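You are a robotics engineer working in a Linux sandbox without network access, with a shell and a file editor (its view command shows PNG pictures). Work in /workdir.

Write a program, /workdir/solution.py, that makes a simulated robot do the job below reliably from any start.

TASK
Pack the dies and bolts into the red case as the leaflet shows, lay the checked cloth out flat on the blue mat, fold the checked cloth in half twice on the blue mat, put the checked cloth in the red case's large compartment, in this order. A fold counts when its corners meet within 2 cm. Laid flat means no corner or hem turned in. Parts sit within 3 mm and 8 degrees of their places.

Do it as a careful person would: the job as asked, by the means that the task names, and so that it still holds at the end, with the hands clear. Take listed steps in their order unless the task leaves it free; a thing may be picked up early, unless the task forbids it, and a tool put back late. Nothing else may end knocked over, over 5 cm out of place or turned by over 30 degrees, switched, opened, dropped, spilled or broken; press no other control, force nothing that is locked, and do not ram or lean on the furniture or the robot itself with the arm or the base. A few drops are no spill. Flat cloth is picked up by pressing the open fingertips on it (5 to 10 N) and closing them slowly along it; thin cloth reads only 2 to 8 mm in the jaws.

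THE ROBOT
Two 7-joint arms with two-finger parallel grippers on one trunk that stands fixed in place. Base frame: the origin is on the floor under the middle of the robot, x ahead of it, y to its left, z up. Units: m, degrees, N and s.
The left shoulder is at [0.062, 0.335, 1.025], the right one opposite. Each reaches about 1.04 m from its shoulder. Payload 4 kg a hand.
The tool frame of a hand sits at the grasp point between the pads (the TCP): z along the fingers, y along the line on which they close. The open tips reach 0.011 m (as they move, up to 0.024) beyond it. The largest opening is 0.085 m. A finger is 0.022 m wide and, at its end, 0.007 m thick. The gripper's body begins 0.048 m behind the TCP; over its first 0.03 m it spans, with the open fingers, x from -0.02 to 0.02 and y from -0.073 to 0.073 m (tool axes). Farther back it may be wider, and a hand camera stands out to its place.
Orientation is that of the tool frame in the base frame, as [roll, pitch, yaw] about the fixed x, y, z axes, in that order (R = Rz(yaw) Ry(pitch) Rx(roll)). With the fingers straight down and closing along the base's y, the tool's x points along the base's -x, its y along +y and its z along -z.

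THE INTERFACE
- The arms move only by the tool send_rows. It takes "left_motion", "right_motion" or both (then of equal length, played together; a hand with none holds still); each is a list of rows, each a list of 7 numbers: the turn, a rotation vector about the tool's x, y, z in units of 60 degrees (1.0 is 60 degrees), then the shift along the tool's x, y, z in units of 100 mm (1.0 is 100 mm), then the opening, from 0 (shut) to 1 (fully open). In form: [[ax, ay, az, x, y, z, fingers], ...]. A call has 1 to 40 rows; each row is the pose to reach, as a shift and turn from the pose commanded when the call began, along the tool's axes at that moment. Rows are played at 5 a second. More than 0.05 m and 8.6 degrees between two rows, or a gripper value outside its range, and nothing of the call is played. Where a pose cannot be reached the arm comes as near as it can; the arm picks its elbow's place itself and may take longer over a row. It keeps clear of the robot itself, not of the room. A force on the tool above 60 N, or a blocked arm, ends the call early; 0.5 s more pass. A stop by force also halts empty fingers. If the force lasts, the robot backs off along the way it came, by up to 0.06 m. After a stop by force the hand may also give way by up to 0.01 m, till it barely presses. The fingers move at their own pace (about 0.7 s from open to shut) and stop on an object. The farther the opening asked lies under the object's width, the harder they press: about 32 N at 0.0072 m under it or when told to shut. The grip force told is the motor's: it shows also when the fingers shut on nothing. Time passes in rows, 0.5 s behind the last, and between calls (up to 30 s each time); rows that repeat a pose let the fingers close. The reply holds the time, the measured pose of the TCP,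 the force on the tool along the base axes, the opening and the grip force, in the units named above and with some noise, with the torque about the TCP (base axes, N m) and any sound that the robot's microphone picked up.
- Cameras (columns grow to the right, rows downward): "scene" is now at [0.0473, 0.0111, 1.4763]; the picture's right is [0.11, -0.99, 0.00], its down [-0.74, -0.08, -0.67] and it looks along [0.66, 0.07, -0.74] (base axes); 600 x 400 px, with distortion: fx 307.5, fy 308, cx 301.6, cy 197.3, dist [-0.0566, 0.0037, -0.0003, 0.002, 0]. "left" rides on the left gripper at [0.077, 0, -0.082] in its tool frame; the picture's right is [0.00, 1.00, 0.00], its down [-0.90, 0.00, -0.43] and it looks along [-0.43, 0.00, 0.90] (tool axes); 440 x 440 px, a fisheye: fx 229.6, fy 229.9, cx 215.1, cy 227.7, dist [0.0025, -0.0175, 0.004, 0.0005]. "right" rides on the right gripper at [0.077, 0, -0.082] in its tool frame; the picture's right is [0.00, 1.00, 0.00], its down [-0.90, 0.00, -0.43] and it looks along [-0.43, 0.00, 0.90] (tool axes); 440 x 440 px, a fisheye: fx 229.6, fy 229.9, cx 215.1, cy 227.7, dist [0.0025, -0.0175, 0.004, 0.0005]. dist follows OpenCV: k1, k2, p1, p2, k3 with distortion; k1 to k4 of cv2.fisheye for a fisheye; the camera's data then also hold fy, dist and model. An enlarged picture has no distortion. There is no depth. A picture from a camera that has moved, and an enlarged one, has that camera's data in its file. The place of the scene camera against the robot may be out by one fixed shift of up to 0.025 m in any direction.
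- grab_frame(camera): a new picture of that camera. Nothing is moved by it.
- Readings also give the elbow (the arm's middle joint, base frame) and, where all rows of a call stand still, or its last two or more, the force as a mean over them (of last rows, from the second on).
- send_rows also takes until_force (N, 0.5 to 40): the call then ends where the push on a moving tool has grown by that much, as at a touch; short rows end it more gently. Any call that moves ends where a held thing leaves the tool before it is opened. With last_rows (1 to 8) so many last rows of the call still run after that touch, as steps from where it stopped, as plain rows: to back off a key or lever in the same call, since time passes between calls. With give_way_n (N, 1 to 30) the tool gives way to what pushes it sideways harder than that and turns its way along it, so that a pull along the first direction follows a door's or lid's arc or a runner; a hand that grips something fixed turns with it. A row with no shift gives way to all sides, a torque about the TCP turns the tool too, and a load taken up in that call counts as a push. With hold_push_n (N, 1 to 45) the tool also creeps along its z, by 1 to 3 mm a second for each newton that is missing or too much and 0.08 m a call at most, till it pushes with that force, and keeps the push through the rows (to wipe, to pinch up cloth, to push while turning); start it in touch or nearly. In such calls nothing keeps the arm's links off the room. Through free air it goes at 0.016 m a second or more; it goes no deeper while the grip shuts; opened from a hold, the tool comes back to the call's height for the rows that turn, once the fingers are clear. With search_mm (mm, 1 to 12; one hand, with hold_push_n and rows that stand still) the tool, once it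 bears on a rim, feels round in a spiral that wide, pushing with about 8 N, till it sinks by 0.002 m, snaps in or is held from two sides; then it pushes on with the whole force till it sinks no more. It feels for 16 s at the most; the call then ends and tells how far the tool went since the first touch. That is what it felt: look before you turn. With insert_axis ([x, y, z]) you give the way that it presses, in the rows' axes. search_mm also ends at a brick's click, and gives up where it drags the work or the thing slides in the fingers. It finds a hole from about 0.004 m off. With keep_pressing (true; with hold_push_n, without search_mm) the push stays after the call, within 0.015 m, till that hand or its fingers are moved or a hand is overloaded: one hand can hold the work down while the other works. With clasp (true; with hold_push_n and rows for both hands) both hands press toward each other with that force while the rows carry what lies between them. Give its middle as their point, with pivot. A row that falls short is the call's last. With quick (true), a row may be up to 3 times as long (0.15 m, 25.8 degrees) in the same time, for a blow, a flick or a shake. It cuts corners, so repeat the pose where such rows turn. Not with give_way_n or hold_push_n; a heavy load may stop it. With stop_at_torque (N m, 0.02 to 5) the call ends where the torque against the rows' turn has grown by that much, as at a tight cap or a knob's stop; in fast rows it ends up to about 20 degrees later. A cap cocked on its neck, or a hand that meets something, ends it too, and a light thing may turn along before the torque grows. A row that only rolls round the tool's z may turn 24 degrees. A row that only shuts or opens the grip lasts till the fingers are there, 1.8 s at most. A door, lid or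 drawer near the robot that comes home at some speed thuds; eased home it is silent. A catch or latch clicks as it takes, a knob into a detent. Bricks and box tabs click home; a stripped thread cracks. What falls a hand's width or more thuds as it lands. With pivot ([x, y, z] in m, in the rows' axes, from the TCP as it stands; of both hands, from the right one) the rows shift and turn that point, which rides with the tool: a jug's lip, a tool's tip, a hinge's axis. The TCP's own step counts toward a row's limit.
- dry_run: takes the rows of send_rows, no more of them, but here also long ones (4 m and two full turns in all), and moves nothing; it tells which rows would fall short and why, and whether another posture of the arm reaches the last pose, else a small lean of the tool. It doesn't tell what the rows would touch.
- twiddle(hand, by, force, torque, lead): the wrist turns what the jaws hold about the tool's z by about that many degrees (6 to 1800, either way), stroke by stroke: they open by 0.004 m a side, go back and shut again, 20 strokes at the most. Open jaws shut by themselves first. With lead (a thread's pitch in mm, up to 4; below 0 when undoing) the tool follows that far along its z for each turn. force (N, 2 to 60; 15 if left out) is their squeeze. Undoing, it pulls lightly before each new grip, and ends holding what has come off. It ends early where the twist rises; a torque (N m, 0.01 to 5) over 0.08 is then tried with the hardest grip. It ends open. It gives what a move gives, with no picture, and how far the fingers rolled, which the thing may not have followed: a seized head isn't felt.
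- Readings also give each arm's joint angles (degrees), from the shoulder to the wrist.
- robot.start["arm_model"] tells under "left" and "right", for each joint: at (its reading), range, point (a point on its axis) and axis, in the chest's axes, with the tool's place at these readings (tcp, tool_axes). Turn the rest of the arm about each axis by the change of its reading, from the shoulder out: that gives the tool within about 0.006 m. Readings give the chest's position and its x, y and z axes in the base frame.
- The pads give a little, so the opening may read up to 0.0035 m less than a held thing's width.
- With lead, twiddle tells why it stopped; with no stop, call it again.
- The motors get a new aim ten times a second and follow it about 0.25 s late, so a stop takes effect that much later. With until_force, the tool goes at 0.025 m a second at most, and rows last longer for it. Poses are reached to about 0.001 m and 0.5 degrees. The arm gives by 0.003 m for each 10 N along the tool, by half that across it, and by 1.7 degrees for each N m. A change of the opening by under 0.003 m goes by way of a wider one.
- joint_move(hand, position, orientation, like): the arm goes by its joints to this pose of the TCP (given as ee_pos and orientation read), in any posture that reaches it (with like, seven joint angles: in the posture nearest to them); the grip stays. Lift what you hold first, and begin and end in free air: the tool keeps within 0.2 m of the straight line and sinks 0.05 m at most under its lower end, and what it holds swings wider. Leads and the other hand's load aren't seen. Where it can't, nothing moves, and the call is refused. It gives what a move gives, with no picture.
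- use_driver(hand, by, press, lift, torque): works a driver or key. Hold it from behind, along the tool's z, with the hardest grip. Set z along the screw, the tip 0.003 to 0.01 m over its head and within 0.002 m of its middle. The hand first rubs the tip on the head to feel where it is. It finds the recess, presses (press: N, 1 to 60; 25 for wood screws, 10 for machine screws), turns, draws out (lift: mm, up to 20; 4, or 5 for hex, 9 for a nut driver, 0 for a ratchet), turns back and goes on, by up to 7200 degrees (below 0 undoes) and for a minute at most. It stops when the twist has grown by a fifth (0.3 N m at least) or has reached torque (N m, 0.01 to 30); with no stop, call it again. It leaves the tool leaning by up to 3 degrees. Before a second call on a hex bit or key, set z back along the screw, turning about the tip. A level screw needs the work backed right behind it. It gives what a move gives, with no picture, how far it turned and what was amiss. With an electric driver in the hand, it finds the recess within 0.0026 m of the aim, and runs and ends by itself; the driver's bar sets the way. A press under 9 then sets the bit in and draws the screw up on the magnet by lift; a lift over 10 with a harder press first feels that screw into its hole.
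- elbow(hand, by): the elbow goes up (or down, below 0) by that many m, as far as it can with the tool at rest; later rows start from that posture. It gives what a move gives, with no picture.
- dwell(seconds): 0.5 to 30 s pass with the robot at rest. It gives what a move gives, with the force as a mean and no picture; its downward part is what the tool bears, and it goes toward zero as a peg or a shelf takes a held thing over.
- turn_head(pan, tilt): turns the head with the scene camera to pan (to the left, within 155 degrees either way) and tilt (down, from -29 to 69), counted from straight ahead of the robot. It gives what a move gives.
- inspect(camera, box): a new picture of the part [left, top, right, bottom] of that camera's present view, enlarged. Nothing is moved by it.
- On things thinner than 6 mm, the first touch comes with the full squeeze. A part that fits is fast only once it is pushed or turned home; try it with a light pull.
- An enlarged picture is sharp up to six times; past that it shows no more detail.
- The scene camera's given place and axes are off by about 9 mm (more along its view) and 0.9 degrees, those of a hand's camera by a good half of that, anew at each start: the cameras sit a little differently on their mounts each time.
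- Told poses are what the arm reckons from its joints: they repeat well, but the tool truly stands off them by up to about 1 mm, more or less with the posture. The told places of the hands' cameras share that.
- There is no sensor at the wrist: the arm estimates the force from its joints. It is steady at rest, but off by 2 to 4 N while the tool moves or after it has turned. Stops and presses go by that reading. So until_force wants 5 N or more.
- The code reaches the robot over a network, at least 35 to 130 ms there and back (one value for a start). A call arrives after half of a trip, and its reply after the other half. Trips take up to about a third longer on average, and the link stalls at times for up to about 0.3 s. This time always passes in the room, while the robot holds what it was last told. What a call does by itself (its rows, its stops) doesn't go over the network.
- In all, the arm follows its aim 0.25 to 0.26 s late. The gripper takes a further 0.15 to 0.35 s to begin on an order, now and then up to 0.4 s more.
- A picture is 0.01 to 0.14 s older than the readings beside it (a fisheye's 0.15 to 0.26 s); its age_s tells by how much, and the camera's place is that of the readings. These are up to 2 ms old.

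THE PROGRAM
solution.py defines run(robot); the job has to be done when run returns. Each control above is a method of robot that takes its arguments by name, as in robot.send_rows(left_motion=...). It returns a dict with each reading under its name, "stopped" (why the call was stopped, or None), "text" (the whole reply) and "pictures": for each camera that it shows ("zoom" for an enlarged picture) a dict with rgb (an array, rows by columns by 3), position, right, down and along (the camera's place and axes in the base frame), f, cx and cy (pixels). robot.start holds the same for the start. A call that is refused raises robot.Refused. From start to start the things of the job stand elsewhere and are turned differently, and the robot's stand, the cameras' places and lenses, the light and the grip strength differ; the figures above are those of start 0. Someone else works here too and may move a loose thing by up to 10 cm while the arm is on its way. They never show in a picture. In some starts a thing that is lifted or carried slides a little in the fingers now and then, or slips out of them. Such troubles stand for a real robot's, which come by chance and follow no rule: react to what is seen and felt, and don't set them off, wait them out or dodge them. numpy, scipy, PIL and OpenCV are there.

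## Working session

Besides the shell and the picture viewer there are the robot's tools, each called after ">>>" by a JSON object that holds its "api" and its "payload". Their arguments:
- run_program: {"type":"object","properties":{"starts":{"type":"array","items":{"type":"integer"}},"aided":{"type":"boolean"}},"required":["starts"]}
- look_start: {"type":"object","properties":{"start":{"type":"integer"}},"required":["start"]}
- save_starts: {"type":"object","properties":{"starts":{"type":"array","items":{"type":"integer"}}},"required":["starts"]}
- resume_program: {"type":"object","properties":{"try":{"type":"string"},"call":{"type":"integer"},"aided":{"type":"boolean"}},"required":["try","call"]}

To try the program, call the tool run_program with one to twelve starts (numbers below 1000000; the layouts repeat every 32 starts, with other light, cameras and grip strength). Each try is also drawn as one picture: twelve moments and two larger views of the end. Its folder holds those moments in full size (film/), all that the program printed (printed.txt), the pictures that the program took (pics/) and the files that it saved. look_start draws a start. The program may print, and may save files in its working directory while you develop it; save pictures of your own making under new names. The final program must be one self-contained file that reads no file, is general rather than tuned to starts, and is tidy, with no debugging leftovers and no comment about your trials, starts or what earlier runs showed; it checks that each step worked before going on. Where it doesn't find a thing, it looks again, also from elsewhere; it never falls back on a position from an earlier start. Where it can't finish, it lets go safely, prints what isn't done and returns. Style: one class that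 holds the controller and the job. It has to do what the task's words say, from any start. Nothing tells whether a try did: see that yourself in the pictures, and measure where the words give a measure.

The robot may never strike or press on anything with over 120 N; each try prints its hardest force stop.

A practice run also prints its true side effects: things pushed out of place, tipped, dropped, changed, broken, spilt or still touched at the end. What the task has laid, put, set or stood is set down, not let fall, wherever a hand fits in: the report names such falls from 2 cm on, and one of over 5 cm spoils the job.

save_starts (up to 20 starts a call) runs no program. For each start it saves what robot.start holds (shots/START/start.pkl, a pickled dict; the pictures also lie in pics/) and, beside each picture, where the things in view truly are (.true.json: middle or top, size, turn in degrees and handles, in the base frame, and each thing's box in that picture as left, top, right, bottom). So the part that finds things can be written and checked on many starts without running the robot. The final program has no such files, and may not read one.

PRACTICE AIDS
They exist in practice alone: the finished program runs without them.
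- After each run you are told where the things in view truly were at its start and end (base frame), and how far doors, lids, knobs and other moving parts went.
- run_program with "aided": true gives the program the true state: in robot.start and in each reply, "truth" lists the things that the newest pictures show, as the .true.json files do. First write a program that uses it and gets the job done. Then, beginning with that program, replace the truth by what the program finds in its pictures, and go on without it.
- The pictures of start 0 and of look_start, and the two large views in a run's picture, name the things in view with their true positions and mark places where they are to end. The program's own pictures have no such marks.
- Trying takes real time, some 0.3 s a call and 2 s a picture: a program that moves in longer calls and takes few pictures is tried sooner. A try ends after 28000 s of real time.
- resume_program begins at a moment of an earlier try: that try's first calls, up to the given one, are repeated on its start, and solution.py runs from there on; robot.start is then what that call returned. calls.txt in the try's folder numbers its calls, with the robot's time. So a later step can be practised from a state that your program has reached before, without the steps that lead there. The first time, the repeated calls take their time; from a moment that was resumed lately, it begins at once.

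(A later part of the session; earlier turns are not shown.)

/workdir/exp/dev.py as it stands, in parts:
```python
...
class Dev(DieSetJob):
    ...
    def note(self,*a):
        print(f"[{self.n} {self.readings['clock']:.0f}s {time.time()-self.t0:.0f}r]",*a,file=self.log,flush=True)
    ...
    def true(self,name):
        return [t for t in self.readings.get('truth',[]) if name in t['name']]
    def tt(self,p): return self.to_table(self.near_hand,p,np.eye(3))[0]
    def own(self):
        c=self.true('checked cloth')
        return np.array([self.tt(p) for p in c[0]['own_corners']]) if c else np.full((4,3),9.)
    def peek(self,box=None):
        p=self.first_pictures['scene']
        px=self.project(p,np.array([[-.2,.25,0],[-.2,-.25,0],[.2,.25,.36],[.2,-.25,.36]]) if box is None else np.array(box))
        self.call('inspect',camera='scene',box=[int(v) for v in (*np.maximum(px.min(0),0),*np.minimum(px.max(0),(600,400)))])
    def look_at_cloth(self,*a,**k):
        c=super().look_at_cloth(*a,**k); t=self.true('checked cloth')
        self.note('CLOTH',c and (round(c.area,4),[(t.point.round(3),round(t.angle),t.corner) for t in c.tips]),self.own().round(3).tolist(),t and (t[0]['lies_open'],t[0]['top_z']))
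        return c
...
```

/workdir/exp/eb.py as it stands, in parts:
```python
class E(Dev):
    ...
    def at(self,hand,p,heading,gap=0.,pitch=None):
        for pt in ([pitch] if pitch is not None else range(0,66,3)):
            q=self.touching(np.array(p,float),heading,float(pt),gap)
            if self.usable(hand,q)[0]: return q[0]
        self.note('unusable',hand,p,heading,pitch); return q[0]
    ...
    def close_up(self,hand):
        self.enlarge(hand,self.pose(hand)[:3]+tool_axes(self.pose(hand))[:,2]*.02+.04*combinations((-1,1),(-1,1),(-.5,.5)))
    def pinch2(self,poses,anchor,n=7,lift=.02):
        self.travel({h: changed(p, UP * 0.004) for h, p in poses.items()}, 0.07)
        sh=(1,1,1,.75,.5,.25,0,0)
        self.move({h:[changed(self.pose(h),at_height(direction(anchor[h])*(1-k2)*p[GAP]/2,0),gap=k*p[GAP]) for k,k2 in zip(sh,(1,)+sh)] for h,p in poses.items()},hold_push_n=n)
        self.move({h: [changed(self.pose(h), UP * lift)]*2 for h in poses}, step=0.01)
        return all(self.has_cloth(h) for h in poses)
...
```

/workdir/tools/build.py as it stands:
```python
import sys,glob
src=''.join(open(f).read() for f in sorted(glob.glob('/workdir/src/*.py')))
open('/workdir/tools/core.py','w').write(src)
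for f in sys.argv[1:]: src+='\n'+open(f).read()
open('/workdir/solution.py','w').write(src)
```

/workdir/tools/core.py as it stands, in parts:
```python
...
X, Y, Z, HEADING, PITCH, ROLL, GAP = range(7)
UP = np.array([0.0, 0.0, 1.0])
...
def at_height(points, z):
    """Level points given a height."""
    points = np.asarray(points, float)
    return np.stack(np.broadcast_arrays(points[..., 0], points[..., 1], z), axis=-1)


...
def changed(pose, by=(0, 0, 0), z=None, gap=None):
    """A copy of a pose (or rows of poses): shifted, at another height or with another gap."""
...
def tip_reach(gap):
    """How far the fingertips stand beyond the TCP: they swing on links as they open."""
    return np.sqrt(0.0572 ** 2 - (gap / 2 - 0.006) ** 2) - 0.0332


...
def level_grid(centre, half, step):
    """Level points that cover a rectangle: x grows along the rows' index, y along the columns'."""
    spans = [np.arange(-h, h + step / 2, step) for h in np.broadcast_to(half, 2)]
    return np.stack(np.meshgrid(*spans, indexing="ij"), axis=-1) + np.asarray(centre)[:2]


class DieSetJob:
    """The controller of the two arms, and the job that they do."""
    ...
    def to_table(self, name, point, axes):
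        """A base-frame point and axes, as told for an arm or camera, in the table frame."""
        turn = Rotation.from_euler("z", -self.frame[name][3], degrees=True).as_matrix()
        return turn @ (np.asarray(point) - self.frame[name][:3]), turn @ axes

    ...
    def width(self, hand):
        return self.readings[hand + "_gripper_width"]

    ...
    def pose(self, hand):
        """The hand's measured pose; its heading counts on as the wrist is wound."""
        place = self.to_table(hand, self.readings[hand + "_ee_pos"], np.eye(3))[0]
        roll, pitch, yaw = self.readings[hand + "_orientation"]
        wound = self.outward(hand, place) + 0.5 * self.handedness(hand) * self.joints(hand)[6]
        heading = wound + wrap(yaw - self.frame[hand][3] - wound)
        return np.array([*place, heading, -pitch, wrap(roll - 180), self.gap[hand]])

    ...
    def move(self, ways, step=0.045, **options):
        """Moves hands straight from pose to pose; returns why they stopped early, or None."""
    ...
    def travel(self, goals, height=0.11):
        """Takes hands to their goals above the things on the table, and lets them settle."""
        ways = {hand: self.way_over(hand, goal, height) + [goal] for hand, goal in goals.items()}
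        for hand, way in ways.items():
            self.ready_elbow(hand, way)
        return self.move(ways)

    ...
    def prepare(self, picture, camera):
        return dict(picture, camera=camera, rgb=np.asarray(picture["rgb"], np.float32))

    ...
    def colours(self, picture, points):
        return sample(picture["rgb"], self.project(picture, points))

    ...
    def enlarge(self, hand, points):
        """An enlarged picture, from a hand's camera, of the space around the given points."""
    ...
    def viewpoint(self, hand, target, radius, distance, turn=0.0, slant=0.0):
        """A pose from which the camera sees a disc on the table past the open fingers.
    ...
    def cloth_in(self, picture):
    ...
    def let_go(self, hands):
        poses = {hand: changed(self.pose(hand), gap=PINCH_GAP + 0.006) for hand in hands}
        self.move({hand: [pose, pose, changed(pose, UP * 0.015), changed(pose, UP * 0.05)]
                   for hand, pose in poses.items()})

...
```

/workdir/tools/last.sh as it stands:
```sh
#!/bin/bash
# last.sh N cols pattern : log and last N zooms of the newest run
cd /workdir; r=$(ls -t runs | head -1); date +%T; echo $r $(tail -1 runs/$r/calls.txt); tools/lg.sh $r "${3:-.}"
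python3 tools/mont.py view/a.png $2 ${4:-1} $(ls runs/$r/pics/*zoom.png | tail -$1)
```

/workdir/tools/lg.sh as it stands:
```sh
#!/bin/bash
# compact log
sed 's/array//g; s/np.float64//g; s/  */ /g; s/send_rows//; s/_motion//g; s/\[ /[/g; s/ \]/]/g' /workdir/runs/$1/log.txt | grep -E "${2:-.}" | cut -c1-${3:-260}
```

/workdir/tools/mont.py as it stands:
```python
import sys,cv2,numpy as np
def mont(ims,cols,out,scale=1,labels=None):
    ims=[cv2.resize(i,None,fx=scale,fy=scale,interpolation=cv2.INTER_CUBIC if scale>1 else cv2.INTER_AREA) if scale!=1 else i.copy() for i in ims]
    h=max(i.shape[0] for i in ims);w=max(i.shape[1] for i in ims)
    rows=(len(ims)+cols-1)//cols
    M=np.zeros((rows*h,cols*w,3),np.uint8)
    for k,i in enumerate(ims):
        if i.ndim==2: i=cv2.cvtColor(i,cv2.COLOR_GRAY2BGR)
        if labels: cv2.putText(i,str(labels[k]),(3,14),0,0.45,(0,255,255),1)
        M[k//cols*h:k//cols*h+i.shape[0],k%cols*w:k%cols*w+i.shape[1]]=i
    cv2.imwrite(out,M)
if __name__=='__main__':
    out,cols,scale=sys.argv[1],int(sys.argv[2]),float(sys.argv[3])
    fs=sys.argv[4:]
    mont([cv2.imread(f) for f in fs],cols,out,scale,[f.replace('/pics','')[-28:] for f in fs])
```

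View /workdir/view/a.png

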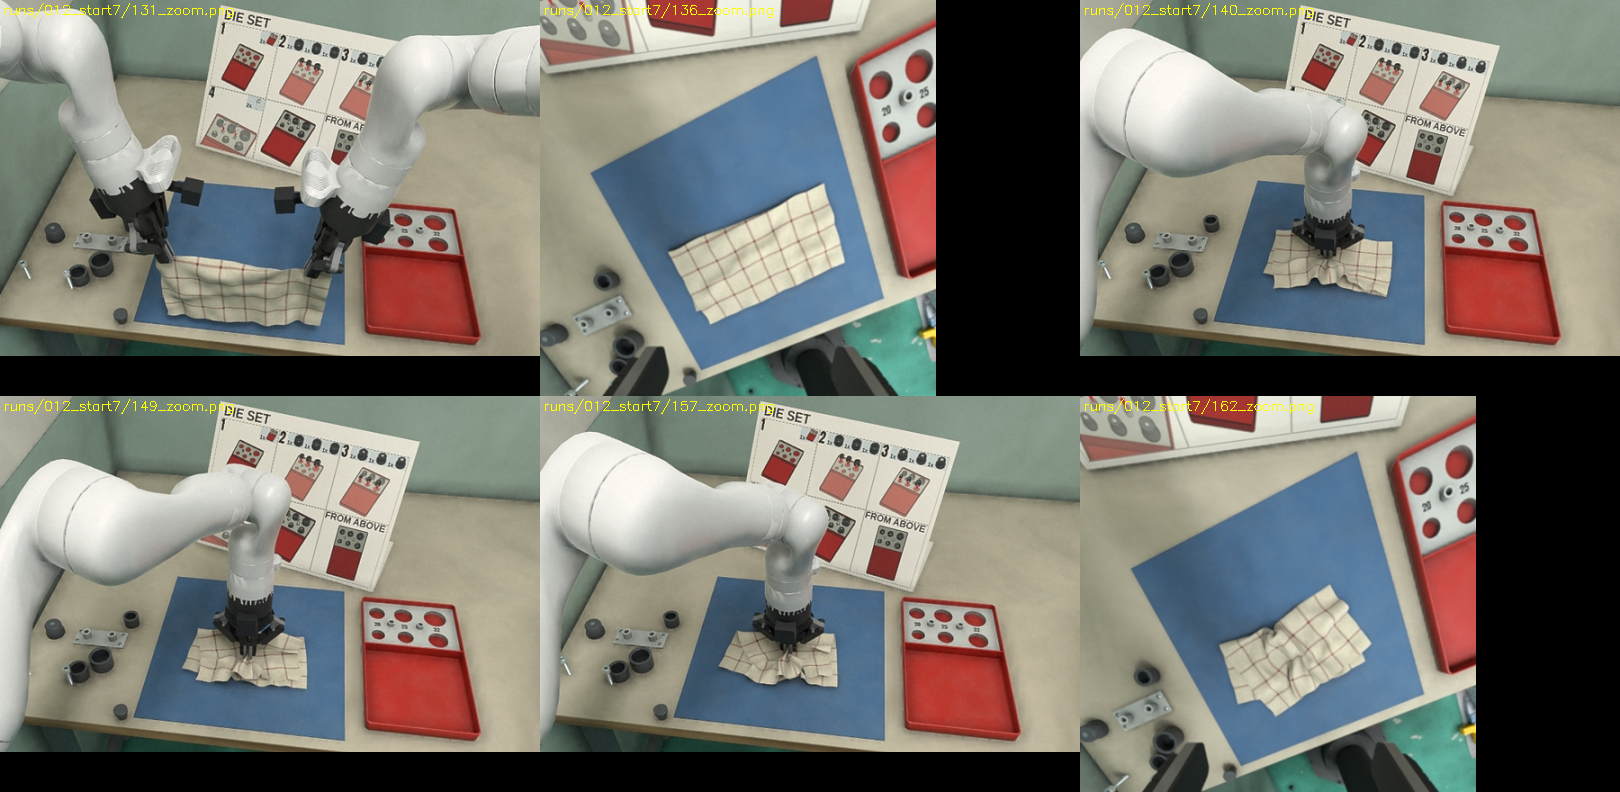

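```bash
cd /workdir && cat > exp/e8.py <<'EOF'
FROM='012_start7'
def go(s):
    h='left'; g=.04; x=-.028
    def pin(h,P,n=8):
        g=P[GAP]; s.travel({h:changed(P,UP*.004)},.05)
        s.move({h:[changed(P,UP*(.004+tip_reach(k*g)-tip_reach(g)),gap=k*g) for k in (1,1,1,1,*np.linspace(1,0,int(g/.008)),0)]},hold_push_n=n)
    pin(h,s.at(h,(x,-.002,.003),0,g,10))
    s.move({h:[s.at(h,(x,0,.17),0,0,10),s.at(h,(x,.12,.16),0,0,10)]},step=.03)
    s.peek(); s.note('OWN',s.width(h),s.own().round(3).tolist())
    s.move({h:[s.at(h,(x,y,z),0,0,10) for y,z in((.09,.115),(-.02,.03),(-.08,.007))]},step=.025)
    s.let_go([h]); s.look_at_cloth()
    h='right'; c=s.tt(s.true('checked cloth')[0]['centre'])
    s.travel({'left':s.rest['left']})
    pin(h,s.at(h,(c[0],c[1],.004),0,.04,12))
    s.move({h:[s.at(h,(c[0],c[1],.12),0,0,12)]},step=.03)
    s.peek(); s.note('OWN',s.width(h),s.own().round(3).tolist())
    s.move({h:[s.at(h,(-.068,-.305,z),0,0,0) for z in (.12,.012)]},step=.03)
    s.let_go([h]); s.travel({h:s.rest[h]})
    s.peek([[-.2,-.2,0],[-.2,-.42,0],[.1,-.2,.05],[.1,-.42,.05]]); s.note('OWN',s.true('checked cloth'))
EOF
python3 tools/build.py exp/dev.py exp/eb.py exp/e8.py; sed -i "s/self.note('CLOTH',c and (round(c.area,4),\[(t.point.round(3),round(t.angle),t.corner) for t in c.tips\]),/self.note('CLOTH',c and round(c.area,4),/" exp/dev.py;python3 tools/build.py exp/dev.py exp/eb.py exp/e8.py
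```

```text
(no output)
```

>>> {"api": "resume_program", "payload": {"try": "012_start7", "call": 104, "aided": true}}

```text
start 7: the program ran to its end; ended at 285 s after 17 calls; force stops 0; side effects: dc medium spigot on the floor; picture: runs/013_start7/film.png
truly, at the start (base frame, m): small socket die middle [0.731, 0.3, 0.751], turned -147.0 degrees; small spigot die middle [0.557, 0.25, 0.752], turned -169.0 degrees; medium socket die middle [0.696, 0.134, 0.754], turned -175.0 degrees; medium spigot die middle [0.696, 0.229, 0.754], turned 180.0 degrees; large socket die middle [0.619, 0.326, 0.753], turned -88.0 degrees; large spigot die middle [0.686, 0.441, 0.753], turned -125.0 degrees; die bolt middle [0.581, 0.453, 0.761], turned -49.0 degrees; die bolt middle [0.508, 0.212, 0.761], turned -26.0 degrees; checked cloth middle [0.849, 0.273, 0.757], its own corners [[0.819, 0.361, 0.743], [0.884, 0.325, 0.744], [0.816, 0.166, 0.743], [0.758, 0.283, 0.746]], 29% lying open; blue mat top [0.697, 0.06, 0.742], turned -90.0 degrees; red case's large compartment top [0.629, -0.245, 0.744], turned -90.0 degrees
truly, at the end (base frame, m): small socket die middle [0.731, 0.3, 0.751], turned -147.0 degrees; small spigot die middle [0.512, 0.259, 0.751], turned 137.0 degrees; medium socket die middle [0.589, 0.359, 0.752], turned 156.0 degrees; large socket die middle [0.619, 0.326, 0.753], turned -89.0 degrees; large spigot die middle [0.686, 0.441, 0.753], turned -125.0 degrees; die bolt middle [0.581, 0.453, 0.761], turned -49.0 degrees; die bolt middle [0.57, 0.369, 0.761], turned -25.0 degrees; checked cloth middle [0.627, -0.18, 0.754], its own corners [[0.561, -0.193, 0.747], [0.581, -0.083, 0.743], [0.58, -0.082, 0.744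], [0.678, -0.126, 0.78]], 32% lying open; blue mat top [0.697, 0.06, 0.742], turned -90.0 degrees; red case's large compartment top [0.629, -0.245, 0.744], turned -90.0 degrees; red die case middle [0.692, -0.245, 0.752], turned -90.0 degrees
```

```bash
/workdir/tools/last.sh 4 2 "RES|OWN|hold|CLOTH|unus|Err" 0.9
```

```text
02:59:53
013_start7 121 284.9 s inspect
[2 250s 36r]  {'left': 10, 'hold_push_n': 8} l[-0.0206 -0.003 0.0302 -0.286 10.3 0. 0.] F[0.4, 1.4, 8.6] w0.0029 g11.3 
[4 253s 51r] OWN 0.0024 [[-0.091, 0.122, 0.041], [-0.079, 0.08, 0.034], [-0.083, 0.098, 0.032], [-0.069, 0.112, 0.026]]
[8 260s 75r] CLOTH 0.0184 [[-0.088, 0.035, 0.02], [-0.08, 0.043, 0.004], [-0.08, 0.044, 0.005], [-0.065, 0.049, 0.015]] (0.26, 0.764)
[11 276s 112r]  {'right': 10, 'hold_push_n': 8} r[-0.0175 -0.0234 0.0319 0.1086 12.4 0.2 0.] F[-0.4, -1.8, 9.0] w0.0019 g11.0 
[13 277s 119r] OWN 0.0019 [[-0.068, 0.017, 0.061], [-0.08, 0.043, 0.004], [-0.08, 0.044, 0.005], [-0.055, 0.056, 0.013]]
[17 285s 144r] OWN [{'name': 'checked cloth', 'centre': [0.627, -0.18, 0.754], 'corners': [[0.661, -0.258, 0.758], [0.709, -0.111, 0.743], [0.58, -0.082, 0.744], [0.546, -0.25, 0.745]], 'top_z': 0.783, 'own_corners': [[0.561, -0.193, 0.747], [0.581, -0.083, 0.
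```

View /workdir/view/a.png

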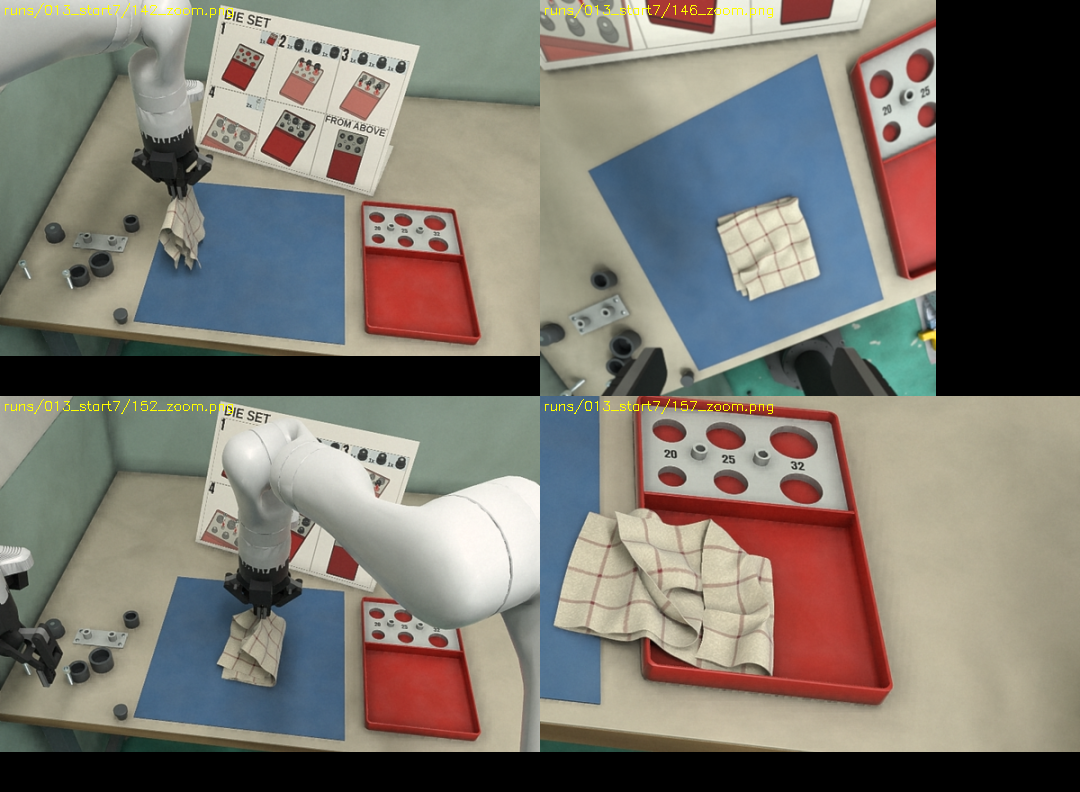

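```bash
cd /workdir && cat > exp/e9.py <<'EOF'
FROM='013_start7'
def go(s):
    d=pickle.load(open('/workdir/runs/013_start7/p008.pkl','rb')); c=s.cloth_in(s.prepare(d['pic'],'left')); o=c.outline
    x=(o[:,0].min()+o[:,0].max())/2; y=o[abs(o[:,0]-x)<.01,1].min(); s.note('OWN',x,y)
    h='right'; g=.04
    s.travel({'left':s.rest['left']})
    P=s.at(h,(x,y+.028-g/2,.004),0,g,10); P[ROLL]=4
    s.pinch2({h:P},{h:90},lift=.008)
    s.close_up(h); s.note('OWN',s.width(h),s.own().round(3).tolist())
    s.move({h:[s.at(h,p,0,0,10) for p in((-.068,-.14,.025),(-.068,-.19,.05),(-.068,-.28,.05))]},step=.025)
    s.peek([[-.2,-.1,0],[-.2,-.42,0],[.1,-.1,.05],[.1,-.42,.05]])
    s.move({h:[s.at(h,p,0,0,10) for p in((-.068,-.35,.035),(-.068,-.368,.012))]},step=.025)
    p=s.pose(h); s.move({h:[changed(p,(0,.002,0),gap=.016)]*3+[changed(p,(0,.002,.04),gap=.016)]},step=.015)
    s.travel({h:s.viewpoint(h,np.array([-.068,-.305]),.1,.25)})
    s.enlarge(h,at_height(level_grid((-.068,-.305),.1,.05),0)); s.note('OWN',s.own().round(3).tolist(),s.true('checked cloth')[0]['top_z'])
EOF
python3 tools/build.py exp/dev.py exp/eb.py exp/e9.py
cat > tools/ld.py <<'EOF'
import sys,pickle,glob,re; sys.path.insert(0,'/workdir/tools')
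from core import *
import core
from mont import mont
np.set_printoptions(precision=4,suppress=True,linewidth=200)
class U(pickle.Unpickler):
    def find_class(s,m,n):
        try: return super().find_class(m,n)
        except Exception: return getattr(core,n)
def load(f):
    d=U(open(f,'rb')).load(); s=DieSetJob.__new__(DieSetJob); s.__dict__.update(d['state']); s.readings=d['readings']
    p=s.prepare(d['pic'],d['pic']['camera']); s.cam=p['camera']
    s.tt=lambda q:s.to_table(s.cam,q,np.eye(3))[0]
    s.true=lambda n:[t for t in s.readings.get('truth',[]) if n in t['name']]
    return s,p
def top(s,p,c=(0,0),half=.18,step=.001,z=.003):
    return np.nan_to_num(s.colours(p,at_height(level_grid(c,half,step),z)))[::-1,::-1,::-1].clip(0,255).astype(np.uint8).copy()
def bgr(p): return p['rgb'][...,::-1].astype(np.uint8).copy()
EOF
python3 - <<'EOF'
import sys; sys.path.insert(0,'/workdir/tools')
from ld import *
mont([top(*load(f),step=.0006) for f in('runs/011_start7/p009.pkl','runs/012_start7/p009.pkl','runs/013_start7/p008.pkl')],3,'view/b.png')
EOF
```

```text
(no output)
```

>>> {"api": "resume_program", "payload": {"try": "013_start7", "call": 112, "aided": true}}

```text
start 7: the program ran to its end; ended at 279 s after 11 calls; force stops 0; side effects: dc medium spigot on the floor; picture: runs/014_start7/film.png
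truly, at the start (base frame, m): small socket die middle [0.731, 0.3, 0.751], turned -147.0 degrees; small spigot die middle [0.557, 0.25, 0.752], turned -169.0 degrees; medium socket die middle [0.696, 0.134, 0.754], turned -175.0 degrees; medium spigot die middle [0.696, 0.229, 0.754], turned 180.0 degrees; large socket die middle [0.619, 0.326, 0.753], turned -88.0 degrees; large spigot die middle [0.686, 0.441, 0.753], turned -125.0 degrees; die bolt middle [0.581, 0.453, 0.761], turned -49.0 degrees; die bolt middle [0.508, 0.212, 0.761], turned -26.0 degrees; checked cloth middle [0.849, 0.273, 0.757], its own corners [[0.819, 0.361, 0.743], [0.884, 0.325, 0.744], [0.816, 0.166, 0.743], [0.758, 0.283, 0.746]], 29% lying open; blue mat top [0.697, 0.06, 0.742], turned -90.0 degrees; red case's large compartment top [0.629, -0.245, 0.744], turned -90.0 degrees
truly, at the end (base frame, m): small socket die middle [0.731, 0.3, 0.751], turned -147.0 degrees; small spigot die middle [0.512, 0.259, 0.751], turned 137.0 degrees; medium socket die middle [0.589, 0.359, 0.752], turned 156.0 degrees; large socket die middle [0.619, 0.326, 0.753], turned -89.0 degrees; large spigot die middle [0.686, 0.441, 0.753], turned -125.0 degrees; die bolt middle [0.581, 0.453, 0.761], turned -49.0 degrees; die bolt middle [0.57, 0.369, 0.761], turned -25.0 degrees; checked cloth middle [0.628, -0.254, 0.749], its own corners [[0.573, -0.196, 0.762], [0.58, -0.177, 0.745], [0.58, -0.181, 0.746], [0.596, -0.18, 0.758]], 25% lying open; blue mat top [0.697, 0.06, 0.742], turned -90.0 degrees; red case's large compartment top [0.629, -0.245, 0.744], turned -90.0 degrees; red die case middle [0.692, -0.245, 0.752], turned -90.0 degrees
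```

```bash
/workdir/tools/last.sh 3 3 "RES|OWN|hold|CLOTH|unus|Err" 0.8
```

```text
03:03:35
014_start7 123 278.8 s inspect
[0 260s 0r] OWN -0.024999999999999856 -0.09499999999999992
[3 270s 22r]  {'right': 8, 'hold_push_n': 7} r[-0.0157 -0.0682 0.0319 -0.4914 10.4 4.1 0.] F[1.1, -4.8, 6.2] w0.0055 g25.9 
[5 271s 27r] OWN 0.0029 [[-0.086, 0.041, 0.018], [-0.077, 0.052, 0.004], [-0.077, 0.054, 0.005], [-0.061, 0.055, 0.022]]
[11 279s 58r] OWN [[-0.123, -0.255, 0.023], [-0.116, -0.236, 0.006], [-0.116, -0.24, 0.007], [-0.1, -0.239, 0.019]] 0.77
```

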